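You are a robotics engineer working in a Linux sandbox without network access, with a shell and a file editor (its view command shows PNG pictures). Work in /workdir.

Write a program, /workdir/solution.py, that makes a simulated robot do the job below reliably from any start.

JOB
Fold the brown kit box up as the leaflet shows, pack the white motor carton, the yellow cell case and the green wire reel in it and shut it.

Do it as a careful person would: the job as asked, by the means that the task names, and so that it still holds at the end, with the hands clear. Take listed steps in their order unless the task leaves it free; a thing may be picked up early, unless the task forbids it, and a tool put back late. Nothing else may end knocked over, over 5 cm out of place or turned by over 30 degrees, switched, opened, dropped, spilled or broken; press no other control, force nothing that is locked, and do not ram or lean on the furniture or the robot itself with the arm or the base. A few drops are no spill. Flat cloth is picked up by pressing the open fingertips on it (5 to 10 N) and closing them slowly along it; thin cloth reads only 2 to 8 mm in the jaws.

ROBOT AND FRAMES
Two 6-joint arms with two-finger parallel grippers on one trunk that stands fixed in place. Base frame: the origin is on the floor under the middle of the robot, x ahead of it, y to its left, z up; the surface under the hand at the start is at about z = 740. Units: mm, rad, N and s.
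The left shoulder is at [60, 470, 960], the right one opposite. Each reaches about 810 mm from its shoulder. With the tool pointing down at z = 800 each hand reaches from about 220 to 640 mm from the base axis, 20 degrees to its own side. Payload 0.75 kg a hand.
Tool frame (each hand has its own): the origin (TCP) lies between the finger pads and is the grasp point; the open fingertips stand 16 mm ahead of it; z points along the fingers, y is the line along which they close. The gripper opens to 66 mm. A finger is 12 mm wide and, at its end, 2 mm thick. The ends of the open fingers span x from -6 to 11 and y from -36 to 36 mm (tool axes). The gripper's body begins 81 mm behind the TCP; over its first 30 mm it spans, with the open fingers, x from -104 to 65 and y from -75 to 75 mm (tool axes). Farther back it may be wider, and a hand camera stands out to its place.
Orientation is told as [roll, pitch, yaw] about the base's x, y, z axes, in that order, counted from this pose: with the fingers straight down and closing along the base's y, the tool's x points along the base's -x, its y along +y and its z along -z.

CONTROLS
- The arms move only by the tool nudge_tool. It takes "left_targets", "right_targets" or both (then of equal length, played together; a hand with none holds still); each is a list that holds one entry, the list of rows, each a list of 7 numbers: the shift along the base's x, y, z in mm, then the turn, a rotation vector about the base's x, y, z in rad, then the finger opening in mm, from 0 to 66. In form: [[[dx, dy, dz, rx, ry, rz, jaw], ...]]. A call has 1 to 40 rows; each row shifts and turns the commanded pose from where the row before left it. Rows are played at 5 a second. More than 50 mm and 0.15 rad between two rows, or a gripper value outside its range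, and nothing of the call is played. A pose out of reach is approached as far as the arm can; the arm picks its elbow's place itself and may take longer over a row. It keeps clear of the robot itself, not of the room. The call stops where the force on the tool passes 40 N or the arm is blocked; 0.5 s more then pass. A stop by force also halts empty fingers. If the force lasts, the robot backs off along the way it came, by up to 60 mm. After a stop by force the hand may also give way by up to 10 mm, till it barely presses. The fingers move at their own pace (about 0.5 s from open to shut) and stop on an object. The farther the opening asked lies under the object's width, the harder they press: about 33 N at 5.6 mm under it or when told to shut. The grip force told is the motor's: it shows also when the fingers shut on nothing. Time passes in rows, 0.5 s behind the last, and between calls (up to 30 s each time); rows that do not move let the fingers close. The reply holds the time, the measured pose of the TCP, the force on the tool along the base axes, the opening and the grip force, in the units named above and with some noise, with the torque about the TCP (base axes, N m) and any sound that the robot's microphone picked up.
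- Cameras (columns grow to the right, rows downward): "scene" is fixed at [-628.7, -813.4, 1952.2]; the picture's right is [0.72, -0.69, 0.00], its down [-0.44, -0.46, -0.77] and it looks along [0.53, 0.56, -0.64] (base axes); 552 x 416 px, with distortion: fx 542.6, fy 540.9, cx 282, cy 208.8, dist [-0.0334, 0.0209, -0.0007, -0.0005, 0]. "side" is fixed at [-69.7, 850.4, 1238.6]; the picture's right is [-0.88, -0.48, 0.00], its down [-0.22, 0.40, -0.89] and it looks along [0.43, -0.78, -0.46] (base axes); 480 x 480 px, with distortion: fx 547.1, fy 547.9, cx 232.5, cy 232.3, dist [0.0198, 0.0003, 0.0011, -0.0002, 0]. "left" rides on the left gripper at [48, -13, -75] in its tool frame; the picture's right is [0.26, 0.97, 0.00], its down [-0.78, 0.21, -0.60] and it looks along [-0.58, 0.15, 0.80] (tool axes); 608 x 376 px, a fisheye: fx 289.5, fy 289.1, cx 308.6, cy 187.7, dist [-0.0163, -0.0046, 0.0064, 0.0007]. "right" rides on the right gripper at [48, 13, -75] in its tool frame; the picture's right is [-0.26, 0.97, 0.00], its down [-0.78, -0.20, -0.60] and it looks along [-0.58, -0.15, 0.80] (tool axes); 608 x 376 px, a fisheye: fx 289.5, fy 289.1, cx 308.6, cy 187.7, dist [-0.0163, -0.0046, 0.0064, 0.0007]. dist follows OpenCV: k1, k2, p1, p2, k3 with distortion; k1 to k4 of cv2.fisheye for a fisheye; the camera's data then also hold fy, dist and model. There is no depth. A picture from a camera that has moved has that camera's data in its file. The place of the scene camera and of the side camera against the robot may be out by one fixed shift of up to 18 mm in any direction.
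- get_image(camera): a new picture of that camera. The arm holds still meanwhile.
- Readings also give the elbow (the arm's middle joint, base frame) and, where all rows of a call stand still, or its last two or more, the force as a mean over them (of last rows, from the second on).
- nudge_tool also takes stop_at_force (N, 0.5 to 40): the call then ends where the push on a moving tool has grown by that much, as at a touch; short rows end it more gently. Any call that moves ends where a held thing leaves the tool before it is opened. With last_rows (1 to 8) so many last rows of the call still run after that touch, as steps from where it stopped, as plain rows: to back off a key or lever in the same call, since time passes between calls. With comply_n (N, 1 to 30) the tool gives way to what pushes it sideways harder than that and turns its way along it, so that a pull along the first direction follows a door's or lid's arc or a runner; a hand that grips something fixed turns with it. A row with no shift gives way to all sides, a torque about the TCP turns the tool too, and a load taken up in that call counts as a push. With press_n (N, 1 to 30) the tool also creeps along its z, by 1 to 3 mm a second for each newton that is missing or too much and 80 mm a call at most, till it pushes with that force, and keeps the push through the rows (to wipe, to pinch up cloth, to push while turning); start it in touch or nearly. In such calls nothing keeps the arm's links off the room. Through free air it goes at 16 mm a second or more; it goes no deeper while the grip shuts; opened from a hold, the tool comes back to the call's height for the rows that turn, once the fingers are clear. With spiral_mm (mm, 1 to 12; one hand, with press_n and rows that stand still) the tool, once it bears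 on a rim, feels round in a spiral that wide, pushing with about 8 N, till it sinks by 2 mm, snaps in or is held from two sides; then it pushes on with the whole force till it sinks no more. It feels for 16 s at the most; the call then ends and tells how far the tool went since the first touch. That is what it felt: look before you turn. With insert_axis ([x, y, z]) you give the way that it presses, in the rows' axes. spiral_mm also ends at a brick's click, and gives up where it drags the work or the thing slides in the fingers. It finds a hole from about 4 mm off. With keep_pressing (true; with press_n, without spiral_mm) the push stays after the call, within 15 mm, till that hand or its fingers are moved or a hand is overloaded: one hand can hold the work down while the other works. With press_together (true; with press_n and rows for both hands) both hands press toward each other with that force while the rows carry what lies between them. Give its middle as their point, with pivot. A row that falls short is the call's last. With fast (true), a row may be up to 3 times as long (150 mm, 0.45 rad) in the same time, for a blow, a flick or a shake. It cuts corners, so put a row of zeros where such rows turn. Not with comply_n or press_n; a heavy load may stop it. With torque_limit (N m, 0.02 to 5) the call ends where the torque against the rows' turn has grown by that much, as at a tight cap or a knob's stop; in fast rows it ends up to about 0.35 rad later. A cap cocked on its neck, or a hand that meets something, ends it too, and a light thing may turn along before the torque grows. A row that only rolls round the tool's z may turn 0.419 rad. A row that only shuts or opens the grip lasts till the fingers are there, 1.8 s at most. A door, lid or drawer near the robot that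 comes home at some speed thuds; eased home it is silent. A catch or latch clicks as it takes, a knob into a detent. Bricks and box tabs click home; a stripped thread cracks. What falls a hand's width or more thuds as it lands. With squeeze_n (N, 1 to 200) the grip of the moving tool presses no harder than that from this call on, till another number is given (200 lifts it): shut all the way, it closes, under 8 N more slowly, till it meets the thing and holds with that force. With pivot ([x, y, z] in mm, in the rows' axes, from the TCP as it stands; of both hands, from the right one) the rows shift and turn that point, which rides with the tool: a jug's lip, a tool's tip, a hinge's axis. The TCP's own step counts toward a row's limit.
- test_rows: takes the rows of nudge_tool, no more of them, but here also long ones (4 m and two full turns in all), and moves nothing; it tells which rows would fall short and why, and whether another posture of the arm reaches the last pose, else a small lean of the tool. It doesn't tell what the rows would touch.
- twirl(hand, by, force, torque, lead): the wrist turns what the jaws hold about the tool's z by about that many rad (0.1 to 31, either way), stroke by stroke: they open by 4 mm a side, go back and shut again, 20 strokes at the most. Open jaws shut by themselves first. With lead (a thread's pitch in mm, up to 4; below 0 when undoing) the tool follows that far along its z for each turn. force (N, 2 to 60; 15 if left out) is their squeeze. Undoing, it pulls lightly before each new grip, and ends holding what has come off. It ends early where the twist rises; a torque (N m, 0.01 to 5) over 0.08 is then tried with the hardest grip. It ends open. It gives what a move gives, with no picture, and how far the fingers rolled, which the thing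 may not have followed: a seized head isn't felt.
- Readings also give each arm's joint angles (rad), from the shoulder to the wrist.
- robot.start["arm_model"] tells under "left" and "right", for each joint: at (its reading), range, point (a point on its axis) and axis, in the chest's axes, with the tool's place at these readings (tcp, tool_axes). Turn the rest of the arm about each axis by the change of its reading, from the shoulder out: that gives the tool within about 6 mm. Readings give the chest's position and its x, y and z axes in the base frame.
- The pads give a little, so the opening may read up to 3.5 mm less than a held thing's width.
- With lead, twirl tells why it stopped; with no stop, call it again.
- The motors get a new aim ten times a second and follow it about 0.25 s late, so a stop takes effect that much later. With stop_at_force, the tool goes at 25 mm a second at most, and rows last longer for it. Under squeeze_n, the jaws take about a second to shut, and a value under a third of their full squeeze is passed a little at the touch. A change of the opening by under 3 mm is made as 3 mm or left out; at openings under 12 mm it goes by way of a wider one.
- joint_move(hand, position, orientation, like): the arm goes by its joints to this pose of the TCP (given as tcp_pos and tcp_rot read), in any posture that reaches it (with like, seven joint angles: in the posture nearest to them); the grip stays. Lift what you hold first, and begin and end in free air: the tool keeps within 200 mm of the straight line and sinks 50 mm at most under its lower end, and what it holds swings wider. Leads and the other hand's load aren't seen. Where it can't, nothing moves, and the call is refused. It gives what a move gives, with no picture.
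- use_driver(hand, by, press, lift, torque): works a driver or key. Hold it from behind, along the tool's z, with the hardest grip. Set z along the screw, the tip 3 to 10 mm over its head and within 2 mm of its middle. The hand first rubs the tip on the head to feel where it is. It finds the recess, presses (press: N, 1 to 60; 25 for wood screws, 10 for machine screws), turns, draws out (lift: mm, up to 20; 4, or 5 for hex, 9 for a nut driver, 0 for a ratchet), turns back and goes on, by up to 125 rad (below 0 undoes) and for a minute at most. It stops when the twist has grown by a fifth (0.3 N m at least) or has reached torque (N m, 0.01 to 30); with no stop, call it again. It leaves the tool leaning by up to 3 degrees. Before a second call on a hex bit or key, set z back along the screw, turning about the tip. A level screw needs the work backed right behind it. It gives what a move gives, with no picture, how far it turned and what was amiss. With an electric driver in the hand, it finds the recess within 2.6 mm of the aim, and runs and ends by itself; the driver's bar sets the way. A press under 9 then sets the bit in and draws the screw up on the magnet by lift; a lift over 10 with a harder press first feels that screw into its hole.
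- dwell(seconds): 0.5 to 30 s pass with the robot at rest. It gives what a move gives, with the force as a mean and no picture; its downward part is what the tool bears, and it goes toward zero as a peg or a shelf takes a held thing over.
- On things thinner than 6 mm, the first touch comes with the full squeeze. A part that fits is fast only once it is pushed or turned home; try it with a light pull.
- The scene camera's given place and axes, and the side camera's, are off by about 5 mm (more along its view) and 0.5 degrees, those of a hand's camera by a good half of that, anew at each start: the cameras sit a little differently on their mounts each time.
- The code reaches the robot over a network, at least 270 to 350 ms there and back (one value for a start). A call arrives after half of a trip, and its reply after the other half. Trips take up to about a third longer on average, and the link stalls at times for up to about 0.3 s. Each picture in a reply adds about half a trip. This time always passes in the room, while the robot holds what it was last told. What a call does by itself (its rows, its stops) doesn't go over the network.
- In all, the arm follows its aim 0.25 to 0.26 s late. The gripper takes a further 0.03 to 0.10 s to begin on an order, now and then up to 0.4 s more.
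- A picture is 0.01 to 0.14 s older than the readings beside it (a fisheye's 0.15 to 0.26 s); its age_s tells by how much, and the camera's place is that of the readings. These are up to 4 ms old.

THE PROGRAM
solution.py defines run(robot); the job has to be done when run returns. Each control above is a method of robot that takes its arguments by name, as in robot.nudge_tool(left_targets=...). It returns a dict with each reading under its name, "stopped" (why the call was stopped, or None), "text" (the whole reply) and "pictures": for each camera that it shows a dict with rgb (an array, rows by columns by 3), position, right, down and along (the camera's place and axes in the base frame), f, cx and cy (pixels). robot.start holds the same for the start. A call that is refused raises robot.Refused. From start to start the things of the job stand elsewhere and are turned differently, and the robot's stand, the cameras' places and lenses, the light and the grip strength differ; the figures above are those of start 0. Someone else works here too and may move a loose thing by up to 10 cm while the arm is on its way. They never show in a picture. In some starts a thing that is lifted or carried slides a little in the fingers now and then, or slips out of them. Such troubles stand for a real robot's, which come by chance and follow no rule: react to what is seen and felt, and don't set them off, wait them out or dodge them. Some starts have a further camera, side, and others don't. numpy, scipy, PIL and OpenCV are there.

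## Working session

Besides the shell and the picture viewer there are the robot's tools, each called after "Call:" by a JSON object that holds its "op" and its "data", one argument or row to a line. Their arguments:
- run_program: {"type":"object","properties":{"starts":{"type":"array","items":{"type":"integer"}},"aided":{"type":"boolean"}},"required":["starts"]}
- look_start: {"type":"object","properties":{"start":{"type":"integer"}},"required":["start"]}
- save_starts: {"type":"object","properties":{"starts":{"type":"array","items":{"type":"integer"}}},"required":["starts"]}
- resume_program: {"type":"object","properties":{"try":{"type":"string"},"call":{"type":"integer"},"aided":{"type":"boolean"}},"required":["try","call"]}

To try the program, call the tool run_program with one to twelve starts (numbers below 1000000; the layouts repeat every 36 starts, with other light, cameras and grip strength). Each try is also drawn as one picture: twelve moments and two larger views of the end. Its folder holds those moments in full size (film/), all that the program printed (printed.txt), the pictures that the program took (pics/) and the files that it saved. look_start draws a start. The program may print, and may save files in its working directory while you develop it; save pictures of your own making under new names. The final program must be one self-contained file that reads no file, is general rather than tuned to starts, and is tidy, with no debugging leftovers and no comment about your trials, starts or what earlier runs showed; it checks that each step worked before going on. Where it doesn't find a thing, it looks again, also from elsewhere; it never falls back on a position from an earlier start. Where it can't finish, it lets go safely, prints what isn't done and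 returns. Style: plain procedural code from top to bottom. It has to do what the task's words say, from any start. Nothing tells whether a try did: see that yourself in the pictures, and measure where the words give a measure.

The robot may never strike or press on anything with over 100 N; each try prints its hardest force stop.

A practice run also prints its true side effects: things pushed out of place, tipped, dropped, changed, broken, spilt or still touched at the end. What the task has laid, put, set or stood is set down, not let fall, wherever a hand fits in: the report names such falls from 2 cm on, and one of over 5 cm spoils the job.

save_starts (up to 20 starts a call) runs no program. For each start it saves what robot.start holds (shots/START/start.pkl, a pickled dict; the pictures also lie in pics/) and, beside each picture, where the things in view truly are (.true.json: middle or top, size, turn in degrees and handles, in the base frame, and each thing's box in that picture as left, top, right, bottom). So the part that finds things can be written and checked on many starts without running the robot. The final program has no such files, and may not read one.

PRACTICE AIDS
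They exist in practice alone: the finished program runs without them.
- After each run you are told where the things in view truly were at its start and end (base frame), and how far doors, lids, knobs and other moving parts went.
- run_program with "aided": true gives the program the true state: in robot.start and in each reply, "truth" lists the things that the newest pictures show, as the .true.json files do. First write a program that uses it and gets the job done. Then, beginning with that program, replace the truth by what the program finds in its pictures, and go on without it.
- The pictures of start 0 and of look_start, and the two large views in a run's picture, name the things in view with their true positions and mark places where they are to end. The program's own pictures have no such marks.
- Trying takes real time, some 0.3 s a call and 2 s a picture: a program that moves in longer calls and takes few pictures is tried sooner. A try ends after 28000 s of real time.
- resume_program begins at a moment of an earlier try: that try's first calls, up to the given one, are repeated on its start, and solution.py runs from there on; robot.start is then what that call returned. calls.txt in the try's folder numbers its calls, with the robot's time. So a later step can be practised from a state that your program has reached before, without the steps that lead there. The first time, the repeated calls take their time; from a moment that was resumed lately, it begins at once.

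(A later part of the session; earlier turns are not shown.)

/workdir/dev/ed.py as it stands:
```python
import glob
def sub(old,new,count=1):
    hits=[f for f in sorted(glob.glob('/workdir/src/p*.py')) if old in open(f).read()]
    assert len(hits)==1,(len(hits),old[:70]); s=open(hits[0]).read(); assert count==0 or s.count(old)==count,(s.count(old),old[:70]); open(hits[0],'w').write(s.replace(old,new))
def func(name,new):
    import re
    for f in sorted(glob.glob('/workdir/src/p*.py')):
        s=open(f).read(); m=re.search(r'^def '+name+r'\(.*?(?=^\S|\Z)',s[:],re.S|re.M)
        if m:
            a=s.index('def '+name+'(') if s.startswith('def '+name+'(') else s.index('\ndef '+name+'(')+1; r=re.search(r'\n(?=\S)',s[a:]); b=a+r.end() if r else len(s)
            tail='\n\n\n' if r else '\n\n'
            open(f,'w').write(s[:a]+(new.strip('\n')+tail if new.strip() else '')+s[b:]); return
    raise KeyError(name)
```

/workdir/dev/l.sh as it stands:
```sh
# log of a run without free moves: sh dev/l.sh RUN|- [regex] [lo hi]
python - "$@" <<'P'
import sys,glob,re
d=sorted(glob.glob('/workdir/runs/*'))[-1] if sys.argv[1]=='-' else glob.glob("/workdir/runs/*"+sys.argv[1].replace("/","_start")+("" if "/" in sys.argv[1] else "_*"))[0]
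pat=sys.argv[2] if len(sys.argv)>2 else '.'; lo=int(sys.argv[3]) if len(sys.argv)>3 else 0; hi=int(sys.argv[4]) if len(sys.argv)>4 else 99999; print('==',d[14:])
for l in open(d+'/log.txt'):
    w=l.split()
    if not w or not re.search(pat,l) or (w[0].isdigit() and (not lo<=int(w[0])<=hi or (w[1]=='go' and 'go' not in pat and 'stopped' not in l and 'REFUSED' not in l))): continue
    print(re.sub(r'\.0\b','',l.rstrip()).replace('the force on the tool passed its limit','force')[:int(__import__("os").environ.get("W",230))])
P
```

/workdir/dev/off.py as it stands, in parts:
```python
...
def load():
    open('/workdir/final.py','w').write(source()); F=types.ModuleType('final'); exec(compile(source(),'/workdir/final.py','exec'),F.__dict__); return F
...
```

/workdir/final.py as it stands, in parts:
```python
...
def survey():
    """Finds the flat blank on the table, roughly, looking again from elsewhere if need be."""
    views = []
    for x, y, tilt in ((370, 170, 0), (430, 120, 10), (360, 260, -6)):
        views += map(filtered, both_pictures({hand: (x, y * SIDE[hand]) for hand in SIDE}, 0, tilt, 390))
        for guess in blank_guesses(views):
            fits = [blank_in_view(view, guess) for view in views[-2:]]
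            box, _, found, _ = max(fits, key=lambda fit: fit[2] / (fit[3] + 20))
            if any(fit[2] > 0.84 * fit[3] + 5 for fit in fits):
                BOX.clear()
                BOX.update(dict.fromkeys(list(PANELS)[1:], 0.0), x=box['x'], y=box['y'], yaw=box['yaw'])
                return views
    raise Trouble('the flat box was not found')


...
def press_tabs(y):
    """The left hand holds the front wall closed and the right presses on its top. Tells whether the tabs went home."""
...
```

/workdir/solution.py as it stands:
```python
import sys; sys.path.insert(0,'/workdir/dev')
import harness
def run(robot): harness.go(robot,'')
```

```bash
cd /workdir; W=200 sh dev/l.sh 140/20 "roll_front|pinch_wall|press_tabs|LOOK \('front'" | head -60;  W=200 sh dev/l.sh 140/5 "roll_front|pinch_wall|press_tabs|LOOK \('front'" | head -30
```

```text
== 140_start20
393 roll_front:1088 l [-42.2 -75.4 39.3] d[2.8 0.3 -1.7] r[0 -0.3 0] F[7 -4 5] g44.1
395 roll_front:1088 l [-42.8 -77.5 24.6] d[2.2 4.9 3.4] r[0.6 0.1 0.2] F[7 -2 6] g23.6
397 pinch_wall:1038 l [-41.7 -82 23.5] d[3.3 6.1 3.5] r[0.5 0.3 -0.7] F[-6 7 2] g10.6
399 roll_front:1090 r [-1.5 26.6 76.7] d[-0.2 1.5 -1.3] r[0.2 -0.6 -0.3] F[1 1 -4] g0
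401 roll_front:1098 l [-43.2 -86.4 23.2] d[1.8 1.7 4.2] r[0.2 0.2 0.1] F[7 -5 9] g8.7
405 press_tabs:1048 l [-44 -87.6 22.9] d[1 0.5 3.9] r[0 0.1 0.1] F[4 -5 11] g8.7 | r [65.6 -85.5 54.2] d[0.8 0.8 0.1] r[0.1 -0.5 -0.4] F[1 0 18] g0
407 press_tabs:1054 l [-43.5 -87.5 17] d[1.5 0.6 0] r[0.1 0 0] F[-0 1 12] g8.7 | r [65.5 -84.6 53] d[0.7 1.6 -0.1] r[0.1 -0.9 -0.7] F[4 12 28] g0
409 press_tabs:1054 l [-43.8 -88.6 16] d[1.2 -0.5 -1] r[0 -0.1 0.2] F[-1 1 12] g8.7 | r [65.2 -85.5 54] d[0.4 0.7 0.9] r[-0.1 -0.9 -0.6] F[5 15 32] g0
411 press_tabs:1054 l [-43.9 -88.6 14.4] d[1.1 -0.5 -2.6] r[0 -0.1 0.3] F[-2 1 8] g9.1 | r [65.4 -84.5 51.6] d[0.6 1.8 -1.5] r[0.1 -1.1 -0.9] F[0 2 33] g0
413 press_tabs:1054 l [-43.9 -88.6 14.4] d[1.1 -0.5 -2.6] r[0 -0.1 0.3] F[-2 1 9] g9.1 | r [65.3 -85 51.9] d[0.5 1.2 -1.2] r[-0.1 -1.1 -1] F[3 9 37] g0
415 press_tabs:1057 l [-53.1 -80.3 36.8] d[-8.1 7.8 19.8] r[2 2.1 0.2] F[-6 4 -3] g14.8 | r [57.5 -98.7 76.1] d[-7.3 -12.4 23.1] r[-2.7 0.4 -0.7] F[-1 -2 -2] g0
417 press_tabs:1063 l [-49.6 -84.5 33.8] d[-4.6 3.6 14.8] r[0.8 1.1 -0.2] F[-1 2 2] g14.8 | r [64.2 -93.3 95.5] d[-0.6 -7.1 16.4] r[-1.5 0.6 0.5] F[-1 -2 -5] g0
421 press_tabs:1048 l [-45.1 -89.4 20.8] d[-0.1 -1.3 1.8] r[-0.3 0.2 0.1] F[1 -1 10] g8.7 | r [66.2 -86.2 52.4] d[1.4 3.5 -1.7] r[0.5 -0.7 -0.7] F[6 17 17] g0
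423 press_tabs:1054 l [-45.3 -89.2 20.3] d[-0.3 -1.1 3.3] r[-0.2 0.2 0.1] F[4 -3 17] g8.7 | r [66.4 -86.1 51.7] d[1.6 3.6 -1.4] r[0.5 -0.8 -0.8] F[2 6 26] g0
425 press_tabs:1054 l [-45.6 -88.9 20.3] d[-0.6 -0.8 3.3] r[-0.2 0.3 0.1] F[4 -2 15] g8.7 | r [66.1 -85.8 50.6] d[1.2 3.9 -2.5] r[0.5 -0.9 -0.9] F[6 18 31] g0
427 press_tabs:1054 l [-46 -89.1 20.3] d[-1 -1 3.3] r[-0.2 0.4 0] F[2 -1 17] g8.7 | r [66.4 -86.1 51] d[1.6 3.6 -2.1] r[0.5 -1.1 -0.9] F[4 12 36] g0
429 press_tabs:1054 l [-45.7 -88.8 20.3] d[-0.7 -0.7 3.3] r[-0.1 0.3 -0] F[-4 3 6] g8.7 | r [65.4 -86 50.9] d[0.6 3.7 -2.2] r[0.5 -1.1 -0.8] F[1 3 4] g0 stopped in row 2 (right hand): force at 40 N (t
431 press_tabs:1063 l [-45 -89 17.1] d[0 -0.9 -1.9] r[-0.2 0.1 -0.1] F[8 -7 2] g14.8 | r [66.1 -88.9 76.1] d[1.3 0.8 -3] r[0 -0 -0.1] F[-0 2 -4] g0
435 press_tabs:1048 l [-44 -88.6 16.7] d[1 -0.5 -2.3] r[-0.2 -0.5 -0.3] F[10 -6 3] g8.7 | r [66.2 -90.7 51.1] d[1.4 2.4 -3] r[0.6 -0.9 -0.5] F[3 12 17] g0
437 press_tabs:1054 l [-44.4 -89.6 15.7] d[0.6 -1.5 -1.3] r[-0.2 -0.5 -0.1] F[-2 1 16] g8.7 | r [66.3 -90.6 51.1] d[1.4 2.4 -2.1] r[0.5 -1 -0.7] F[4 13 26] g0
439 press_tabs:1054 l [-44.7 -89.4 15.7] d[0.3 -1.3 -1.3] r[-0.1 -0.4 -0.1] F[-1 1 15] g8.7 | r [66.3 -91.2 51.8] d[1.5 1.8 -1.4] r[0.3 -1.1 -0.8] F[-0 5 32] g0
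441 press_tabs:1054 l [-44.5 -89.5 15.1] d[0.5 -1.4 -1.9] r[-0.1 -0.4 -0.1] F[-1 0 15] g8.7 | r [66 -91.2 51.8] d[1.2 1.9 -1.3] r[0.3 -1 -0.9] F[2 5 36] g0
443 press_tabs:1054 l [-44.4 -89.1 15.1] d[0.6 -1 -1.9] r[0 -0.4 -0.2] F[-4 4 7] g8.7 | r [65.5 -90.9 51.7] d[0.6 2.2 -1.5] r[0.4 -1.2 -0.9] F[1 3 4] g0 stopped in row 3 (right hand): force at 40 N (t
445 press_tabs:1063 l [-44.8 -89.6 18.6] d[0.2 -1.5 -0.4] r[-0 -0.3 -0.1] F[-2 1 -4] g14.8 | r [65.1 -93.3 80] d[0.2 -0.3 0.9] r[-0.1 0.1 -0] F[-2 -3 -4] g0
449 press_tabs:1048 l [-44.7 -88.8 18.9] d[0.3 -0.7 -0.1] r[-0.4 0.1 -0] F[6 -5 7] g9.1 | r [65.6 -80.2 47.3] d[0.8 2.8 -6.7] r[0.4 -1 -0.8] F[-0 0 17] g0.8
451 press_tabs:1054 l [-45.1 -88.4 13.6] d[-0.1 -0.3 -3.4] r[-0.3 0.2 -0.1] F[-3 1 8] g9.1 | r [66.3 -78.9 45.3] d[1.5 4.1 -7.8] r[0.7 -1.5 -1] F[3 8 26] g0
453 press_tabs:1057 l [-46.4 -86.8 19] d[-1.4 1.3 2] r[-0 0.4 0.3] F[-3 2 -4] g15.2 | r [66.2 -79.3 45.4] d[1.4 3.7 -7.6] r[0.6 -1.4 -1] F[4 8 27] g0
455 press_tabs:1063 l [-46 -85.8 21.7] d[-1 2.3 2.7] r[0.1 0.5 0.3] F[-1 2 -4] g15.2 | r [64.5 -81.8 76.7] d[-0.3 1.3 -2.4] r[0 -0.2 -0.1] F[0 2 -5] g0
457 roll_front:1103 l [-44.4 -86.5 84.4] d[0.6 1.6 -0.6] r[-0 0.2 0.4] F[0 -1 -5] g50.2
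459 roll_front:1105 r [63.3 -81.3 137.8] d[-1.5 1.7 -1.3] r[0 0.2 -0.1] F[-1 2 -4] g0
467 LOOK ('front',) [437.8 40.1 179.3] err [4.5 2.2 -0.2] front=90/89 top=93/92 inner=84/87 side+=94/92 fear+=91/90 bear+=89/88 side-=92/92? fear-=91/90 bear-=88/89?
== 140_start5
380 roll_front:1088 l [-43.1 -74.9 39.2] d[1.9 0.9 -1.7] r[0.2 -0.1 -0.4] F[8 -4 6] g44
382 roll_front:1088 l [-42.8 -76.9 24] d[2.2 5.6 2.7] r[0.5 0.1 -0.1] F[1 -2 1] g21.6 stopped in row 11 (right hand): the held thing left the tool; the commanded pose is now th
384 roll_front:1088 l [-44 -77.7 24] d[1 4.8 2.8] r[0.5 0.2 -0] F[2 2 6] g21.6 | r [-1.1 27.2 2.6] d[-1.6 2.2 -0.4] r[0.5 0.9 0.9] F[-5 -3 25] g0
386 pinch_wall:1038 l [-42.7 -82 22.6] d[2.3 6.1 2.6] r[0.5 0.5 -0.9] F[-4 9 3] g10.7
388 roll_front:1090 r [1.1 24.3 76.9] d[0.6 -0.7 -1.1] r[-0.3 -0.3 -0.3] F[-0 1 -4] g0
390 roll_front:1098 l [-45 -87 21.8] d[0 1.1 2.8] r[0.1 0.2 -0.4] F[9 -7 11] g8.8
394 press_tabs:1048 l [-45.8 -87.7 21.3] d[-0.8 0.4 2.3] r[0.1 0.1 -0.3] F[6 -5 10] g8.6 | r [67.1 -86.9 54.3] d[2.3 0 0.2] r[0.3 -0.6 -0.3] F[-0 1 19] g0
396 press_tabs:1054 l [-45.9 -88.1 17.3] d[-0.9 0 0.3] r[0.1 0.2 -0.1] F[1 -1 12] g8.9 | r [66.8 -86.5 54] d[2 0.4 0.9] r[0.1 -1 -0.6] F[3 7 28] g0
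398 press_tabs:1054 l [-45.6 -88.3 16.2] d[-0.6 -0.2 -0.8] r[0 0.2 -0.1] F[1 1 12] g8.9 | r [66.9 -86.8 52.9] d[2.1 0.1 -0.1] r[-0.1 -1.1 -0.8] F[3 9 33] g0
400 press_tabs:1054 l [-45.7 -88.2 14.9] d[-0.7 -0.1 -2.1] r[0 0.2 0] F[-2 2 8] g9 | r [67.4 -86.9 51.9] d[2.6 -0 -1.1] r[-0.1 -1.2 -0.8] F[-1 -2 35] g0
402 press_tabs:1054 l [-45.4 -88.5 13.8] d[-0.4 -0.4 -3.2] r[-0.1 0.1 0] F[0 -1 1] g9 | r [65.8 -87.4 54.4] d[1 -0.5 1.4] r[-0.4 -0.9 -0.9] F[-1 -1 1] g0 stopped in row 3 (left hand): force at 40 N (t
404 press_tabs:1063 l [-44 -89.3 17.5] d[1 -1.2 -1.5] r[-0.3 -0.3 0.1] F[-3 3 -4] g14.8 | r [66.1 -87 73.6] d[1.3 -0.1 -5.5] r[0.6 -0.3 0] F[-1 0 -5] g0
408 press_tabs:1048 l [-45 -89.3 18.6] d[-0 -1.2 -0.4] r[-0 -0.2 0.3] F[-0 0 9] g8.7 | r [67.3 -89.7 52.5] d[2.5 0.7 -1.6] r[-0.2 -0.6 -0.4] F[-1 -2 21] g0
410 press_tabs:1054 l [-45.2 -89.1 18.3] d[-0.2 -1 1.3] r[0 -0.1 0] F[4 -4 16] g8.7 | r [67 -88.7 51.5] d[2.2 1.6 -1.6] r[-0.2 -0.8 -0.6] F[-2 -3 29] g0
412 press_tabs:1054 l [-45.4 -88.6 18.3] d[-0.4 -0.5 1.3] r[0.1 -0.1 -0.1] F[2 -4 15] g8.6 | r [67.1 -88.1 51.5] d[2.3 2.3 -1.6] r[-0 -1.3 -0.7] F[3 10 31] g0
414 press_tabs:1054 l [-45.4 -88.6 18.3] d[-0.4 -0.5 1.3] r[0.1 -0.1 -0.1] F[6 -5 15] g8.6 | r [67.1 -88 51.4] d[2.3 2.3 -1.6] r[-0.2 -1.4 -1] F[1 4 36] g0
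416 press_tabs:1054 l [-45.8 -88.6 18.6] d[-0.8 -0.5 1.6] r[0.1 0 -0.1] F[7 -5 14] g8.6 | r [66.9 -88 51.5] d[2.1 2.4 -1.5] r[-0.2 -1.4 -1.1] F[-0 3 38] g0
418 press_tabs:1057 l [-45.1 -85.9 18.6] d[-0.1 2.2 1.6] r[0.2 0.4 -0.2] F[0 1 -4] g14.8 | r [67.2 -89.3 52.6] d[2.4 1.1 -0.4] r[-0.3 -1.2 -1] F[1 3 22] g0
420 press_tabs:1063 l [-46.2 -85.9 19.7] d[-1.2 2.2 0.7] r[0.4 0.4 0] F[-5 4 -4] g14.7 | r [65.1 -88.6 80.5] d[0.3 1.8 1.4] r[-0.1 -0.1 -0.3] F[-2 -3 -5] g0
424 press_tabs:1048 l [-46.1 -86 21.8] d[-1.1 2.1 2.8] r[0.3 0.3 -0] F[0 -1 7] g9.2 | r [65.9 -91.6 52.1] d[1.1 2.1 -2] r[0 -0.6 -0.6] F[-1 0 17] g0
426 press_tabs:1054 l [-45.8 -86.1 14.9] d[-0.8 2 -2.1] r[0.2 0.3 -0.1] F[-2 3 9] g9.3 | r [66.5 -91.7 52.1] d[1.7 2 -1] r[0 -0.8 -0.6] F[6 14 25] g0
428 press_tabs:1054 l [-45.1 -86.7 13.3] d[-0.1 1.4 -3.7] r[0.1 0.1 -0.1] F[-3 2 8] g9.2 | r [66.8 -92.4 52.5] d[2 1.3 -0.6] r[-0 -1 -0.6] F[5 12 31] g0
430 press_tabs:1054 l [-45.5 -86.4 13.3] d[-0.5 1.7 -3.7] r[0.2 0.2 -0.1] F[-3 1 8] g9.2 | r [66.8 -92.3 51.5] d[2 1.4 -1.5] r[0 -1 -0.6] F[4 10 37] g0
432 press_tabs:1054 l [-45.5 -86.4 13.3] d[-0.5 1.7 -3.7] r[0.2 0.2 -0.1] F[-3 2 8] g9.2 | r [66.9 -92.7 52.1] d[2.1 0.9 -0.9] r[-0.1 -1 -0.6] F[1 6 38] g0
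434 press_tabs:1057 l [-47 -85.2 17.9] d[-2 2.9 0.9] r[0.4 0.4 -0.2] F[-4 5 -5] g15.2 | r [67 -92.8 51.9] d[2.2 0.9 -1.2] r[0 -1.1 -0.6] F[3 8 20] g0
436 press_tabs:1063 l [-46.8 -86.4 21] d[-1.8 1.7 2] r[0.3 0.2 -0.2] F[-4 3 -4] g15.2 | r [66.3 -93.9 79.4] d[1.5 -0.2 0.3] r[-0 -0.3 -0.1] F[-1 -2 -4] g0
440 press_tabs:1048 l [-47.4 -86.8 21.6] d[-2.4 1.3 2.6] r[0.2 0.4 -0.2] F[-0 0 8] g8.7 | r [65.6 -78.3 43.7] d[0.8 5.4 -10.3] r[0.8 -1.2 -0.8] F[5 10 15] g0
442 press_tabs:1057 l [-46.8 -86 17.3] d[-1.8 2.1 0.3] r[0.4 0.2 -0.1] F[-2 2 3] g14.8 | r [65.6 -78.9 43.6] d[0.8 4.8 -9.5] r[0.8 -1.5 -1] F[5 12 25] g0
444 press_tabs:1063 l [-47.5 -85.7 21.9] d[-2.5 2.4 2.9] r[0.6 0.5 -0.1] F[-6 6 -4] g14.8 | r [62.1 -84 81.8] d[-2.7 -0.3 2.8] r[-0.6 0.1 -0.1] F[-4 -7 -4] g0
```

```bash
cd /workdir; ls runs | sed 's/_start.*//' | sort -n | uniq -c | awk '$1>=4{printf "%s(%s) ",$2,$1}'; echo; for d in runs/1[0-4][0-9]_start*; do [ -f $d/log.txt ] || continue; n=$(grep -c "press_tabs.* r \[" $d/log.txt); [ $n -gt 0 ] || continue; python - $d <<'P'
import sys,re
d=sys.argv[1]; L=[l for l in open(d+'/log.txt')]
pt=[l for l in L if re.match(r'\d+ press_tabs',l)]
first=pt[0].split()[1]
att=sum(l.split()[1]==first for l in pt)
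i=[k for k,l in enumerate(L) if 'pinch_wall' in l][0]
m=re.search(r'l (\[.*?\]) d(\[.*?\]).* g([\d.]+)',L[i-1]); g=re.search(r' g([\d.]+)',L[i])
clicks=[l.split()[0] for l in pt if 'click' in l]
zs=[re.search(r'r \[\S+ \S+ (\S+)\]',l).group(1) for l in pt if re.search(r'r \[\S+ \S+ (\S+)\]',l)][:7]
print(d[5:],'att',att,'roll end',m and m.group(2),'pinch',g.group(1),'stops',sum('40 N' in l for l in pt),'clicks',len(clicks),' '.join(zs))
P
done
```

```text
093(4) 094(8) 095(8) 099(10) 101(10) 106(11) 112(10) 113(10) 120(10) 121(10) 128(8) 129(8) 132(8) 140(8) 
101_start16 att 2 roll end [1.4 4.1 1.5] pinch 15.0 stops 1 clicks 1 44.2 80.3 55.5 54.0 54.4 53.6 55.0
101_start19 att 1 roll end [0.6 2.4 0.7] pinch 9.9 stops 0 clicks 1 54.0 51.6 50.1 78.5
101_start20 att 1 roll end [1.7 2.7 1.7] pinch 10.6 stops 0 clicks 1 53.9 53.0 54.1 51.8 51.3 79.8
101_start21 att 1 roll end [-1.1 3.9 2.7] pinch 11.8 stops 0 clicks 1 54.3 53.7 53.7 52.0 52.2 83.9
101_start22 att 1 roll end [0.7 4.2 1.5] pinch 10.9 stops 0 clicks 1 53.1 50.8 51.1 49.8 48.6 78.0
101_start23 att 1 roll end [0.1 3.4 2.1] pinch 11.5 stops 0 clicks 1 52.9 52.5 52.0 51.0 50.8 84.9
101_start24 att 1 roll end [0.9 3.0 1.8] pinch 11.1 stops 0 clicks 1 53.9 52.5 53.4 51.2 50.8 82.0
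101_start25 att 1 roll end [1.5 3.1 1.8] pinch 11.0 stops 0 clicks 1 54.2 53.3 52.4 50.3 50.4 79.6
101_start26 att 1 roll end [-0.3 1.4 0.7] pinch 11.5 stops 0 clicks 1 54.7 53.4 53.3 51.6 51.5 79.2
101_start47 att 1 roll end [-0.4 3.5 2.9] pinch 13.7 stops 0 clicks 1 54.3 53.2 53.4 51.9 51.0 80.5
102_start16 att 2 roll end [1.2 3.2 0.4] pinch 12.8 stops 0 clicks 1 54.6 43.1 79.0 54.8 54.2 53.5 51.7
106_start16 att 1 roll end [0.5 3.1 2.6] pinch 14.7 stops 0 clicks 1 54.5 54.3 53.5 51.8 50.4 81.2
106_start22 att 1 roll end [-0.1 2.8 3.4] pinch 12.4 stops 0 clicks 1 52.2 50.3 51.3 49.2 48.8 78.5
106_start27 att 1 roll end [2.1 3.2 1.0] pinch 11.5 stops 0 clicks 1 53.3 52.6 51.6 50.5 50.2 84.3
106_start28 att 10 roll end [0.8 1.9 2.2] pinch 13.8 stops 3 clicks 0 53.0 52.2 51.4 50.0 49.3 54.1 73.7
106_start29 att 16 roll end [-0.7 3.7 2.2] pinch 15.8 stops 6 clicks 0 53.3 52.2 51.9 50.7 49.7 53.3 50.6
106_start30 att 1 roll end [2.1 2.2 0.7] pinch 11.7 stops 0 clicks 1 54.6 52.3 52.3 51.4 51.4 82.6
106_start31 att 14 roll end [-0.1 2.0 0.7] pinch 13.0 stops 8 clicks 0 54.1 53.3 52.0 51.1 50.6 53.2 75.1
106_start33 att 1 roll end [0.0 3.0 2.1] pinch 14.1 stops 0 clicks 1 54.8 53.2 52.0 51.1 50.9 82.7
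106_start34 att 1 roll end [1.5 2.1 0.7] pinch 10.0 stops 0 clicks 1 53.3 52.7 52.6 50.5 50.0 79.5
106_start35 att 6 roll end [0.3 3.3 2.1] pinch 12.5 stops 3 clicks 0 52.5 51.7 50.4 49.5 48.2 52.5 75.9
113_start0 att 1 roll end [1.9 2.5 2.4] pinch 8.4 stops 0 clicks 1 53.6 51.9 51.0 78.6
113_start1 att 1 roll end [1.9 3.1 -0.4] pinch 11.5 stops 0 clicks 1 53.6 52.9 52.0 50.5 49.9 78.1
113_start10 att 1 roll end [1.2 1.6 1.3] pinch 11.4 stops 0 clicks 1 53.5 52.1 52.9 50.4 50.0 79.6
113_start11 att 1 roll end [0.7 2.7 2.1] pinch 11.5 stops 0 clicks 1 53.7 52.3 52.8 50.4 50.5 80.2
113_start12 att 1 roll end [1.1 2.0 2.1] pinch 12.1 stops 0 clicks 1 51.4 51.1 50.3 49.2 48.6 79.2
113_start3 att 1 roll end [0.3 1.9 1.6] pinch 11.6 stops 0 clicks 1 54.1 52.4 52.0 49.0 49.3 78.3
113_start6 att 3 roll end [0.1 2.2 2.3] pinch 14.8 stops 2 clicks 1 52.4 41.1 77.5 54.9 53.4 53.5 53.3
113_start7 att 4 roll end [-0.1 3.5 2.6] pinch 10.6 stops 3 clicks 0 52.9 51.5 51.8 48.8 49.1 78.3 49.9
113_start8 att 1 roll end [1.2 2.1 1.6] pinch 11.0 stops 0 clicks 1 54.4 53.5 53.4 51.3 51.6 82.9
113_start9 att 2 roll end [-0.3 3.5 1.7] pinch 14.9 stops 1 clicks 1 54.3 51.6 52.3 40.9 77.2 54.8 51.9
120_start13 att 1 roll end [-0.6 2.9 3.4] pinch 12.9 stops 0 clicks 0 54.5 53.4 52.9 51.2 51.5 51.0 51.5
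120_start14 att 1 roll end [0.6 1.0 0.5] pinch 16.3 stops 0 clicks 1 54.7 54.0 54.1 51.2 51.3 52.4 78.7
120_start15 att 1 roll end [0.4 3.3 1.8] pinch 10.9 stops 0 clicks 1 53.8 51.9 52.0 49.4 49.5 49.7 82.0
120_start16 att 2 roll end [1.5 3.3 0.9] pinch 14.7 stops 0 clicks 1 55.0 42.8 43.4 79.8 54.3 53.5 53.2
120_start17 att 1 roll end [0.0 1.8 2.5] pinch 11.0 stops 0 clicks 1 53.5 52.3 52.1 50.4 50.6 49.5 82.3
120_start18 att 1 roll end [2.2 2.2 0.7] pinch 9.4 stops 0 clicks 1 52.5 51.6 50.3 48.8 48.8 49.2 79.2
120_start19 att 1 roll end [2.0 3.2 0.5] pinch 11.2 stops 0 clicks 1 54.6 53.5 52.4 50.6 50.9 51.1 82.9
120_start20 att 1 roll end [-0.0 1.7 2.5] pinch 12.9 stops 0 clicks 1 54.5 53.6 54.1 51.8 51.2 52.1 80.4
120_start21 att 1 roll end [0.0 2.3 1.1] pinch 13.0 stops 0 clicks 0 55.4 53.5 53.3 51.3 51.6 51.4 51.9
120_start22 att 1 roll end [1.2 2.5 0.8] pinch 13.4 stops 0 clicks 1 52.3 51.2 51.3 48.4 49.4 48.9 81.1
128_start0 att 1 roll end [-0.0 1.9 0.7] pinch 9.0 stops 0 clicks 1 53.8 53.2 52.9 51.3 50.9 51.0 80.3
128_start16 att 1 roll end [0.7 1.7 1.0] pinch 15.4 stops 0 clicks 1 55.1 53.8 54.4 51.4 51.0 51.4 80.4
128_start21 att 1 roll end [0.4 1.2 2.0] pinch 12.6 stops 0 clicks 1 55.2 54.5 54.0 51.7 52.4 52.5 82.1
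128_start26 att 4 roll end [1.5 2.3 1.4] pinch 14.1 stops 2 clicks 0 54.3 53.4 53.0 51.1 54.3 76.0 52.1
128_start3 att 1 roll end [-0.2 3.0 3.0] pinch 13.9 stops 0 clicks 1 53.4 52.0 51.2 51.0 50.9 49.7 78.4
128_start33 att 1 roll end [-1.4 2.5 0.4] pinch 13.9 stops 0 clicks 1 54.2 52.8 52.2 50.6 51.0 50.7 80.2
128_start5 att 2 roll end [1.5 5.3 2.6] pinch 10.6 stops 1 clicks 1 55.5 54.2 54.2 54.0 56.5 74.2 54.6
128_start8 att 1 roll end [1.3 2.4 1.3] pinch 11.6 stops 0 clicks 1 53.9 53.1 53.7 51.3 51.8 51.5 80.1
129_start0 att 3 roll end [0.5 1.9 -1.0] pinch 8.7 stops 2 clicks 1 54.2 53.1 40.3 78.1 54.7 52.8 52.6
129_start12 att 1 roll end [0.1 1.8 1.7] pinch 12.5 stops 0 clicks 1 51.3 50.5 50.7 48.6 48.7 47.8 81.3
129_start19 att 1 roll end [1.0 3.1 2.7] pinch 9.9 stops 0 clicks 1 54.0 53.3 52.8 51.9 51.5 51.6 82.6
129_start24 att 1 roll end [0.8 2.2 1.6] pinch 11.3 stops 0 clicks 1 53.5 52.1 52.7 51.8 51.2 51.1 81.7
129_start30 att 4 roll end [0.4 2.7 1.0] pinch 11.1 stops 1 clicks 0 53.6 53.4 52.7 53.5 51.7 50.4 82.2
129_start33 att 2 roll end [-1.3 3.2 3.0] pinch 16.8 stops 1 clicks 1 55.6 53.6 52.9 52.7 55.0 79.0 52.1
129_start35 att 1 roll end [0.3 2.9 1.8] pinch 12.9 stops 0 clicks 1 52.7 50.4 51.5 48.5 48.6 49.0 83.8
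129_start7 att 1 roll end [0.5 3.8 1.5] pinch 12.0 stops 0 clicks 1 52.5 52.2 52.3 49.9 49.2 49.4 80.7
132_start1 att 1 roll end [1.4 1.6 1.3] pinch 11.4 stops 0 clicks 1 53.8 52.3 53.0 49.9 50.7 49.5 78.5
132_start12 att 1 roll end [0.5 2.5 1.2] pinch 11.4 stops 0 clicks 1 51.6 50.1 49.8 48.8 48.0 47.7 79.2
132_start17 att 1 roll end [-0.4 2.0 0.0] pinch 9.7 stops 0 clicks 1 53.7 51.7 52.6 51.7 50.3 49.4 81.8
132_start24 att 1 roll end [1.2 3.9 1.4] pinch 9.2 stops 0 clicks 1 53.7 53.3 53.3 51.7 50.5 51.1 80.9
132_start33 att 1 roll end [0.1 3.5 1.8] pinch 16.6 stops 0 clicks 0 54.2 53.9 53.2 54.0 51.3 51.8 51.3
132_start35 att 1 roll end [1.4 2.0 2.4] pinch 12.9 stops 0 clicks 0 52.5 50.9 50.4 48.6 48.5 49.2 49.8
132_start9 att 1 roll end [-1.0 3.4 0.2] pinch 13.9 stops 0 clicks 1 53.5 52.4 52.9 50.2 50.2 50.0 81.9
139_start28 att 1 roll end None pinch 13.2 stops 0 clicks 0 54.0 52.5 50.5 50.1 49.5 50.0 50.5
140_start14 att 1 roll end [1.6 4.5 2.9] pinch 15.6 stops 0 clicks 1 54.9 53.8 52.9 51.2 51.9 51.5 81.0
140_start17 att 1 roll end [1.0 3.3 2.3] pinch 13.3 stops 0 clicks 1 53.5 51.9 52.6 51.0 50.3 50.8 81.4
140_start2 att 1 roll end [1.1 4.7 2.9] pinch 12.8 stops 0 clicks 1 54.6 51.9 52.2 50.3 50.6 49.6 80.1
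140_start20 att 4 roll end [2.2 4.9 3.4] pinch 10.6 stops 2 clicks 0 54.2 53.0 54.0 51.6 51.9 76.1 95.5
140_start28 att 1 roll end [0.6 4.3 2.5] pinch 11.0 stops 0 clicks 1 53.0 52.1 51.3 49.6 50.2 50.2 81.8
140_start33 att 1 roll end [-0.9 2.8 2.6] pinch 14.3 stops 0 clicks 1 54.0 53.1 53.7 51.3 50.2 50.6 81.6
140_start35 att 1 roll end [1.5 3.9 2.0] pinch 10.8 stops 0 clicks 1 52.1 51.1 51.8 49.9 49.1 49.2 82.4
140_start5 att 4 roll end [1.0 4.8 2.8] pinch 10.7 stops 1 clicks 0 54.3 54.0 52.9 51.9 54.4 73.6 52.5
```

```bash
cd /workdir; awk 'length>120{print FILENAME": "FNR}' final.py; python -m pyflakes final.py 2>&1 | head; python - <<'P'
import ast,re
s=open('final.py').read(); t=ast.parse(s)
for n in t.body:
    names=[n.name] if isinstance(n,(ast.FunctionDef,ast.ClassDef)) else [x.id for a in getattr(n,'targets',[]) for x in ast.walk(a) if isinstance(x,ast.Name)]
    for k in names:
        if len(re.findall(r'\b'+k+r'\b',s))<2: print('unused',k)
for f in ast.walk(t):
    if isinstance(f,ast.FunctionDef):
        used={x.id for x in ast.walk(f) if isinstance(x,ast.Name) and isinstance(x.ctx,ast.Load)}
        for a in f.args.args:
            if a.arg not in used: print('unused arg',f.name,a.arg)
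        for x in ast.walk(f):
            if isinstance(x,ast.Name) and isinstance(x.ctx,ast.Store) and x.id not in used and x.id!='_': print('unused var',f.name,x.id)
P
cat src/p3_see.py src/p4_find.py
```

```text
python3.13: No module named pyflakes
unused run
unused var survey found

# ---------------------------------------------------------------- the box as a model of hinged panels

def cut_blank():
    """For each panel: parent, hinge point, hinge axis, outline, and its edges (o free, h hinge, c cut, - unused)."""
    panels = {
        'base': (None, None, None, [(86.5, -91.5), (86.5, 91.5), (-86.5, 91.5), (-86.5, -91.5)], '----'),
        'front': ('base', (0, -91.5), (-1, 0), [(87.5, -91.5), (-87.5, -91.5), (-87.5, -140.5), (87.5, -140.5)],
                  'hc-c'),
        'top': ('front', (0, -140.5), (-1, 0), [(83, -140.5), (-83, -140.5), (-83, -147.4), (83, -147.4)], '----'),
        'inner': ('top', (0, -147.4), (-1, 0),
                  [(83, -147.4), (-83, -147.4), (-80, -193), (-64, -193), (-63, -196), (-31, -196), (-30, -193),
                   (30, -193), (31, -196), (63, -196), (64, -193), (80, -193)], '-oo-o-o-o-oo'),
        'back': ('base', (0, 91.5), (1, 0), [(-87.5, 91.5), (87.5, 91.5), (87.5, 140.6), (-87.5, 140.6)], 'hc-c'),
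        'lid': ('back', (0, 140.6), (1, 0), [(-82, 140.2), (82, 140.2), (82, 313.5), (-82, 313.5)], 'h---'),
        'flap': ('lid', (0, 313.5), (1, 0), [(-76, 313.5), (76, 313.5), (66, 353.7), (-66, 353.7)], 'hooo')}
    for s, end in ((1, '+'), (-1, '-')):
        for name, parent, point, axis, outline, edges in (
                ('side', 'base', (86.5, 0), (0, -1), [(86.5, 88), (86.5, -88), (135.5, -88), (135.5, 88)], 'h-o-'),
                ('front ear', 'side' + end, (0, -88), (-1, 0),
                 [(133.5, -87.3), (89.5, -87.3), (89.5, -147.5), (122.5, -147.5), (133.5, -127)], 'hcooo'),
                ('back ear', 'side' + end, (0, 88), (1, 0),
                 [(89.5, 88), (134, 88), (134, 126), (122.5, 144.5), (89.5, 144.5)], 'hoooc'),
                ('wing', 'lid', (82, 0), (0, -1),
                 [(82, 304), (82, 147), (95, 151), (110.5, 167.5), (122.5, 190), (122.5, 293)], 'h-oooo')):
            outline = [(s * x, y) for x, y in outline]
            if s < 0:
                outline, edges = outline[1::-1] + outline[:1:-1], edges[0] + edges[:0:-1]
            panels[name + end] = (parent, (s * point[0], point[1]), (axis[0], s * axis[1]), outline, edges)
    return panels


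def edge_marks():
    """Points along the blank's edges: their panel, flat place, outward normal and kind of edge."""
    lines = [('top', (80, -147), (-80, -147), 'h'), ('front', (80, -140), (-80, -140), 'h'),
             ('base', (30, -84.6), (64, -84.6), 'c'), ('base', (-64, -84.6), (-30, -84.6), 'c')]
    for name, (_, _, _, outline, edges) in PANELS.items():
        lines += [(name, a, b, kind) for a, b, kind in zip(outline, outline[1:] + outline[:1], edges) if kind != '-']
    marks = []
    for name, a, b, kind in lines:
        along = np.subtract(b, a)
        count = max(1, int(np.linalg.norm(along) / 8))
        marks += [(list(PANELS).index(name), np.r_[a + along * (i + 0.5) / count, 0],
                   unit([along[1], -along[0], 0]), kind) for i in range(count)]
    return [np.array(column) for column in zip(*marks)]


def panel_map():
    """The flat blank at 1 mm a cell, about cell (400, 400): each cell holds its panel's number, or 255."""
    cells = np.full((800, 800), 255, np.uint8)
    for number, panel in enumerate(PANELS.values()):
        cv2.fillPoly(cells, [np.int32(np.round(panel[3])) + 400], number)
    return cells


PANELS = cut_blank()
MARK_PANEL, MARK_AT, MARK_OUT, MARK_KIND = edge_marks()
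PANEL_MAP = panel_map()


def placed(box):
    """For each panel the rotation and the shift that take its flat middle plane to the base frame."""
    tilted = turn('x', box.get('roll', 0)) @ turn('y', box.get('pitch', 0))
    frames = {'base': (tilted @ turn('z', box['yaw']), np.array([box['x'], box['y'], TABLE + 1.5 + box.get('z', 0)]))}
    for name, (parent, point, axis, _, _) in list(PANELS.items())[1:]:
        axes, origin = frames[parent]
        fold, point = rotation(np.r_[axis, 0] * np.radians(box.get(name, 0))), np.r_[point, 0]
        frames[name] = axes @ fold, origin + axes @ (point - fold @ point)
    return [np.array(column) for column in zip(*frames.values())]


def world(point):
    return turn('z', BOX['yaw']) @ np.asarray(point, float) + [BOX['x'], BOX['y'], TABLE]


def turned(axes):
    return turn('z', BOX['yaw']) @ axes


def local(point, box=BOX):
    return (point - np.array([box['x'], box['y'], TABLE])) @ turn('z', box['yaw'])


# ---------------------------------------------------------------- pictures

def nominal_mount(hand):
    """The camera's place and axes in the tool frame; in the mirrored world its axes are mirrored too."""
    real = SIDE[hand] * LINK['mirror']
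    flip = np.diag([1, LINK['mirror'], 1])
    return flip @ [48.2, -12.85 * real, -75.1], flip @ turn('z', 90 - 14.85 * real) @ turn('x', -36.62)


def camera_pose(hand, q, calibration):
    """Where the camera truly is: the calibration holds six joint offsets and the mount's shift and turn."""
    tcp, tool = forward(hand, q + calibration[:6])
    place, axes = nominal_mount(hand)
    return tcp + tool @ (place + calibration[6:9]), tool @ rotation(calibration[9:]) @ axes


def project(view, points):
    ray = (points - view['eye']) @ view['axes']
    radius = np.hypot(ray[..., 0], ray[..., 1]) + 1e-9
    angle = np.minimum(np.arctan2(radius, ray[..., 2]), 1.5)
    scale = angle * np.polyval(np.r_[view['dist'][::-1], 1], angle ** 2) / radius
    return ray[..., :2] * scale[..., None] * view['focal'] + view['centre']


def sample(image, pixels):
    """The image at these pixels; zero outside it."""
    grid = np.float32(pixels).reshape(len(pixels), -1, 2)
    return cv2.remap(image, grid, None, cv2.INTER_LINEAR).reshape(pixels.shape[:-1] + image.shape[2:])


def table_points(xs, ys, z=TABLE):
    return np.stack(np.meshgrid(xs, ys, [z], indexing='ij'), -1)[:, :, 0]


def make_view(hand, picture):
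    """A picture with its camera's true pose."""
    flip = np.diag([1, LINK['mirror'], 1])
    place, axes = nominal_mount(hand)
    tool = flip @ np.array([picture['right'], picture['down'], picture['along']]).T @ axes.T
    q = inverse(hand, flip @ picture['position'] - tool @ place, tool, ARM[hand]['q'])
    eye, axes = camera_pose(hand, q, ARM[hand]['calibration'])
    return {'hand': hand, 'q': q, 'eye': eye, 'axes': axes, 'rgb': picture['rgb'], 'dist': np.array(picture['dist']),
            'focal': (picture['f'], picture['fy']), 'centre': (picture['cx'], picture['cy'])}


def filtered(view):
    """A copy of the view with its colours against the table's, masks for what is in the clear, and edge filters."""
    def derivative(image, blur, dx, dy):
        return cv2.Sobel(cv2.GaussianBlur(image, (0, 0), blur), -1, dx, dy, ksize=3) / (8 if dx + dy == 1 else 4)

    arm, logs = ARM[view['hand']], np.log(np.float32(view['rgb']) + 4)
    red, green, blue = cv2.split(cv2.GaussianBlur(logs, (0, 0), 0.9))
    colours = np.dstack([(red + green + blue) / 3, red - blue, red + blue - 2 * green])
    if 'table' not in arm:
        seen = sample(colours, project(view, table_points(np.arange(300, 560, 8), np.arange(-460, 500, 8))))
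        arm['table'] = np.median(seen[seen[..., 0] > np.percentile(seen[..., 0], 98) - 0.7], 0)
    light, warmth, hue = cv2.split(np.float32(colours - arm['table']))

    arm['brightest'] = np.maximum(arm['brightest'], light + warmth)     # what has always been dark is the gripper
    clear = cv2.erode(np.float32(arm['brightest'] > -0.9), np.ones((9, 9)), borderValue=0)
    brown = np.float32((np.abs(warmth) < 0.22) & (light > -1.1))
    brown = cv2.erode(cv2.morphologyEx(brown, cv2.MORPH_CLOSE, np.ones((7, 7))), np.ones((9, 9))) * clear

    grey = logs.mean(2)
    slopes = np.dstack([derivative(image, blur, *order) for image, blur in ((grey, 0.8), (hue, 1.3))
                        for order in ((1, 0), (0, 1))])
    return {**view, 'light': light, 'warmth': warmth, 'hue': hue, 'clear': clear, 'brown': brown, 'slopes': slopes,
            'steepest': cv2.dilate(np.hypot(*cv2.split(slopes)[:2]), np.ones((7, 7))),
            'bends': np.dstack([derivative(grey, 1.2, *order) for order in ((2, 0), (1, 1), (0, 2))])}


# ---------------------------------------------------------------- finding the box in pictures

def visible_marks(view, box):
    """The edge marks that no panel hides: their numbers, their places on their panels, and whether they lie flat."""
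    axes, origins = placed(box)
    own = axes[MARK_PANEL]
    points = np.einsum('nij,nj->ni', own, MARK_AT) + origins[MARK_PANEL]
    to_eye = np.einsum('nji,nj->ni', own, view['eye'] - points)
    flat = (np.einsum('nj,j->n', own[:, :, 2], axes[0, :, 2]) > 0.995) & (points[:, 2] < origins[0, 2] + 25)
    fold = np.array([box.get(name, 0) for name in PANELS])[MARK_PANEL]
    face = np.sign(to_eye[:, 2])
    outline = (MARK_KIND == 'o') | (MARK_KIND == 'c') & ~flat
    spots = MARK_AT.copy()
    spots[:, 2] = face * np.where(outline & ((to_eye * MARK_OUT).sum(1) > 0), -1.0, 1.5)
    inside = (MARK_KIND == 'h') & (face > 0)
    spots -= MARK_OUT * (inside * 1.5 * np.tan(np.radians(np.clip(fold, 0, 110)) / 2))[:, None]
    spots += MARK_OUT * ((MARK_KIND == 'c') & flat & (MARK_PANEL > 0))[:, None]
    points = np.einsum('nij,nj->ni', own, spots) + origins[MARK_PANEL]
    eyes = np.einsum('pji,pj->pi', axes, view['eye'] - origins)[:, None]
    ends = np.einsum('pji,pnj->pni', axes, points - origins[:, None])
    share = eyes[..., 2:] / (eyes[..., 2:] - ends[..., 2:] + 1e-9)
    cells = np.clip(eyes + share * (ends - eyes) + 400.5, 0, 799).astype(int)
    numbers = np.arange(len(PANELS))[:, None]
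    hidden = (PANEL_MAP[cells[..., 1], cells[..., 0]] == numbers) & (numbers != MARK_PANEL)
    hidden &= (share[..., 0] > 0) & (share[..., 0] < 1)
    keep = np.flatnonzero(~hidden.any(0))
    return keep, spots[keep], flat[keep], np.abs(unit(to_eye)[keep, 2])


def mark_pixels(view, frames, keep, spots):
    axes, origins = frames
    return project(view, np.einsum('nij,nj->ni', axes[MARK_PANEL[keep]], spots) + origins[MARK_PANEL[keep]])


def edge_search(view, box, reach):
    """How much the picture looks like each mark's edge, at steps of up to reach pixels across that edge."""
    keep, spots, flat, facing = visible_marks(view, box)
    upright = 'z' not in box
    frames, out, kind = placed(box), MARK_OUT[keep], MARK_KIND[keep][:, None]
    pixels = mark_pixels(view, frames, keep, spots)
    along = mark_pixels(view, frames, keep, spots + np.cross([0, 0, 1], out)) - pixels
    across = unit(along[:, ::-1] * [1, -1])
    across *= np.where(((mark_pixels(view, frames, keep, spots + out) - pixels) * across).sum(1) < 0, -1, 1)[:, None]
    steps = np.arange(-reach, reach + 0.1, 0.5 if reach < 10 else 1.0)
    line = pixels[:, None] + steps[:, None] * across[:, None]
    patch = line[:, :, None] + np.linspace(-4, 4, 5)[:, None] * along[:, None, None]
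    slopes, bends = sample(view['slopes'], patch).mean(2), sample(view['bends'], patch).mean(2)
    nx, ny = across[:, :1], across[:, 1:]
    step = (slopes[..., 0] * nx + slopes[..., 1] * ny) / 0.04
    steepest = sample(view['steepest'], patch).mean(2) / 0.04 + 1e-6
    hue = -(slopes[..., 2] * nx + slopes[..., 3] * ny) / 0.011
    groove = (bends[..., 0] * nx * nx + 2 * bends[..., 1] * nx * ny + bends[..., 2] * ny * ny) / 0.01
    lying = np.where(kind == 'o', 0.5 * np.minimum(np.abs(step), 1.6) + 0.7 * np.clip(hue, -1, 1)
                     + 0.2 * np.clip(step, -1, 1), np.clip(groove / np.where(kind == 'h', 1, 2.5), -1, 1.3))
    lying *= np.where(kind == 'o', np.clip(2.5 / steepest, 0, 1) ** 2, 1)
    raised = np.minimum(0.6 * np.log2(1 + np.abs(step)), 1.4) * np.clip(np.abs(step) / steepest / 0.7, 0, 1) ** 2
    raised = np.maximum(raised, np.clip(groove / 2, 0, 1.4) * np.clip(3 / steepest, 0, 1) ** 2)
    match = np.where(flat[:, None] | (kind == 'h'), np.maximum(lying, 0.7 * raised * upright), raised)
    valid = sample(view['clear' if upright else 'brown'], line) > 0.9
    use = (valid.mean(1) > 0.5) & (np.linalg.norm(along, axis=1) > 0.25)
    return {'keep': keep[use], 'spots': spots[use], 'pixels': pixels[use], 'across': across[use], 'steps': steps,
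            'match': (match * valid)[use], 'flat': flat[use], 'facing': facing[use]}


def fit_box(views, box, spread, reaches=(12, 6, 3)):
    """Draws the model's edges onto the pictures'. spread tells which of the box's numbers may change, and how far.

    Returns the box, the information matrix of those numbers, and how many marks found their edge of how many in view.
    """
    names, prior = list(spread), np.array(list(spread.values()), float) ** -2
    first = np.array([box.get(name, 0.0) for name in names])
    values = first.copy()

    def with_values(numbers):
        return {**box, **dict(zip(names, numbers))}

    for reach in reaches:
        searches = [edge_search(view, with_values(values), reach) for view in views]
        match, steps = np.concatenate([s['match'] for s in searches]), searches[0]['steps']

        def shifts(numbers):
            frames = placed(with_values(numbers))
            moved = [mark_pixels(view, frames, s['keep'], s['spots']) - s['pixels'] for view, s in zip(views, searches)]
            return np.concatenate([(by * s['across']).sum(1) for by, s in zip(moved, searches)])

        slope = np.array([shifts(values + 0.1 * e) / 0.1 for e in np.eye(len(names))]).T
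        liking = np.exp(4 * np.minimum(match, 1.1) + 1.5 * match) * (match > 0.15)
        move = np.zeros(len(names))
        for width in np.repeat([0.55 * reach, 0.4 * reach, 0.3 * reach], 3):
            miss = steps - (slope @ move)[:, None]
            weights = liking * np.exp(-0.5 * (miss / width) ** 2)
            total = weights.sum(1) + 1e-9
            sure = total / (total + 12 * width / (steps[1] - steps[0]))
            mean = (weights * miss).sum(1) / total
            variance = (weights * miss ** 2).sum(1) / total - mean ** 2
            trust = sure / (0.15 * variance + 0.25 + (0.25 * width) ** 2)
            information = slope.T @ (trust[:, None] * slope)
            move += np.linalg.solve(information + np.diag(prior),
                                    slope.T @ (trust * mean) - prior * (values + move - first))
        values = values + move
    return with_values(values), information, sure.sum(), len(sure)


def blank_guesses(views):
    """Likely places of the flat blank, which is a shade darker and less yellow than the table; the best first."""
    xs, ys = np.arange(-160, 1000, 5), np.arange(-700, 760, 5)
    grid = table_points(xs, ys)
    card, weight = 0, 0.05
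    for view in views:
        pixels = project(view, grid)
        known = sample(view['brown'], pixels)
        shade = sample(cv2.GaussianBlur(view['hue'] / 0.08 - view['light'] / 0.2, (0, 0), 1), pixels) * known
        shade -= cv2.GaussianBlur(shade, (0, 0), 7) / (cv2.GaussianBlur(known, (0, 0), 7) + 1e-3)
        share = known * (400 / np.linalg.norm(grid - view['eye'], axis=-1)) ** 4
        card, weight = card + share * np.clip(shade, -0.3, 0.3), weight + share
    blank = np.float32(PANEL_MAP < 255)
    for x, y, _ in MARK_AT[MARK_KIND != 'o']:
        cv2.circle(blank, (int(x) + 400, int(y) + 400), 5, 1.7, -1)
    blank = cv2.GaussianBlur(blank, (0, 0), 6) - cv2.GaussianBlur(blank, (0, 0), 35)
    around = table_points(np.arange(-400, 401, 5), np.arange(-400, 401, 5), 0)
    peaks = []
    for yaw in range(0, 360, 3):
        shape = sample(blank, (around @ turn('z', yaw))[..., :2] + 400)
        _, score, _, (column, row) = cv2.minMaxLoc(cv2.matchTemplate(np.float32(card / weight), shape, cv2.TM_CCORR))
        peaks.append((score, xs[row] + 400.0, ys[column] + 400.0, float(yaw)))
    guesses = []
    for _, x, y, yaw in sorted(peaks, reverse=True):
        if all(abs(wrapped(yaw - other['yaw'])) > 12 for other in guesses):
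            guesses.append({'x': x, 'y': y, 'yaw': yaw})
    return guesses[:5]


def blank_in_view(view, box):
    """The flat blank's full pose as one camera sees it, which takes in that camera's own error."""
    spread = {'x': 30, 'y': 30, 'z': 12, 'roll': 3, 'pitch': 3, 'yaw': 5}
    starts = [box] + [{**box, key: box[key] + shift} for key in 'xy' for shift in (14, -14)]
    return max((fit_box([view], start, spread, (22, 12, 6, 3)) for start in starts), key=lambda fit: fit[2])


# ---------------------------------------------------------------- finding the items in pictures

ITEMS = {'motor carton': (78, 36, 30), 'cell case': (74, 42, 22), 'wire reel': (54, 54, 28)}


def likeness(view, name):
    """For each pixel: above zero where it has one of the item's colours, below zero where it is table or card."""
    light, warmth, hue = view['light'], view['warmth'], view['hue']
    yellow = binary_fill_holes((warmth > 0.25) & (hue < -0.25))     # the cell case with its label
    green = (hue < -0.3) & (warmth < -0.3)
    blue = (warmth < -0.8) & ~green
    pale = (warmth < -0.2) & (light > -0.9) & ~green & ~blue
    brown = (warmth >= -0.2) & ~yellow & (light > -1.5)
    worth = {'wire reel': (-1, 1.5, -2, 1), 'motor carton': (-1, -1, 1.5, 1), 'cell case': (1.3, -1, -1, 0)}[name]
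    return np.float32(np.dot(np.dstack([yellow, green, blue, pale]), worth) - brown) * view['clear']


def item_score(view, like, name, pose, floor):
    """How well an item at (x, y, yaw) would fill what has its colours, with table or card all round; 2 is perfect."""
    length, width, height = ITEMS[name]
    rim = np.array([heading(a) for a in range(0, 360, 20)]) if name == 'wire reel' else np.array(
        [(1, 1), (-1, 1), (-1, -1), (1, -1)])
    sums = []
    for margin in (0, 6):
        outline = rim * [length / 2 + margin, width / 2 + margin] @ turn('z', -pose[2])[:2, :2] + pose[:2]
        corners = np.concatenate([np.c_[outline, np.full(len(rim), floor + z)] for z in (0, height)])
        pixels = project(view, corners)
        (left, top), (right, bottom) = np.int32([pixels.min(0), pixels.max(0) + 2]).clip(0)
        hull, part = cv2.convexHull(np.int32((pixels - [left, top]) * 16)), like[top:bottom, left:right]
        inside = (part * cv2.fillConvexPoly(np.zeros_like(part), hull, 1, shift=4)).sum() if part.size else 0
        sums.append(np.array([inside, cv2.contourArea(hull) / 256 + 1]))
    body, ring = sums[0], sums[1] - sums[0]
    return body[0] / body[1] - ring[0] / ring[1]


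def find_item(view, name, near=(450, 0), within=620, floor=TABLE):
    """The item's best (x, y, yaw) within so far of a place, and its score."""
    like = likeness(filtered(view), name)
    grid = table_points(near[0] + np.arange(-within, within, 4), near[1] + np.arange(-within, within, 4), floor + 20)
    plan = sample(like, project(view, grid))
    blobs = cv2.GaussianBlur(plan, (0, 0), 4) - cv2.GaussianBlur(plan, (0, 0), 11) + 0.5 * cv2.blur(plan, (7, 7))
    blobs *= (np.abs(grid[..., 0] - 480) < 290) & (np.linalg.norm(grid - view['eye'], axis=-1) < 750)
    peaks = np.argwhere((blobs == cv2.dilate(blobs, np.ones((15, 15)))) & (blobs > 0.3))
    best = np.r_[near, 0], 0

    def score(pose):
        return item_score(view, like, name, pose, floor)

    for row, column in sorted(peaks.tolist(), key=lambda cell: -blobs[cell[0], cell[1]])[:5]:
        starts = product((-16, 0, 16), (-16, 0, 16), (0,) if name == 'wire reel' else range(0, 180, 20))
        pose = max((np.r_[grid[row, column, :2], 0] + start for start in starts), key=score)
        for size in (10, 10, 6, 6, 4, 4, 2, 2, 1, 1, 0.5):
            for axis in turn('z', -pose[2]) * [size, size, 2 * size]:
                pose = max((pose, pose + axis, pose - axis), key=score)
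        best = max(best, (pose, score(pose)), key=lambda found: found[1])
    return best
```

```bash
cd /workdir; cat > /tmp/e.py <<'E'
from ed import *
sub("            box, _, found, _ = max(fits, key=lambda fit: fit[2] / (fit[3] + 20))","            box = max(fits, key=lambda fit: fit[2] / (fit[3] + 20))[0]")
E
cd dev; PYTHONPATH=. python /tmp/e.py; python -c "import off; off.load()"; cd ..; cp final.py solution.py; cp final.py cand_141.py; rm -rf dev/src_141; cp -r src dev/src_141; grep -n "open(\|/workdir\|import" solution.py
```

```text
6:from itertools import product
8:import cv2
9:import numpy as np
10:from scipy.ndimage import binary_fill_holes
11:from scipy.optimize import least_squares
12:from scipy.spatial.transform import Rotation
```

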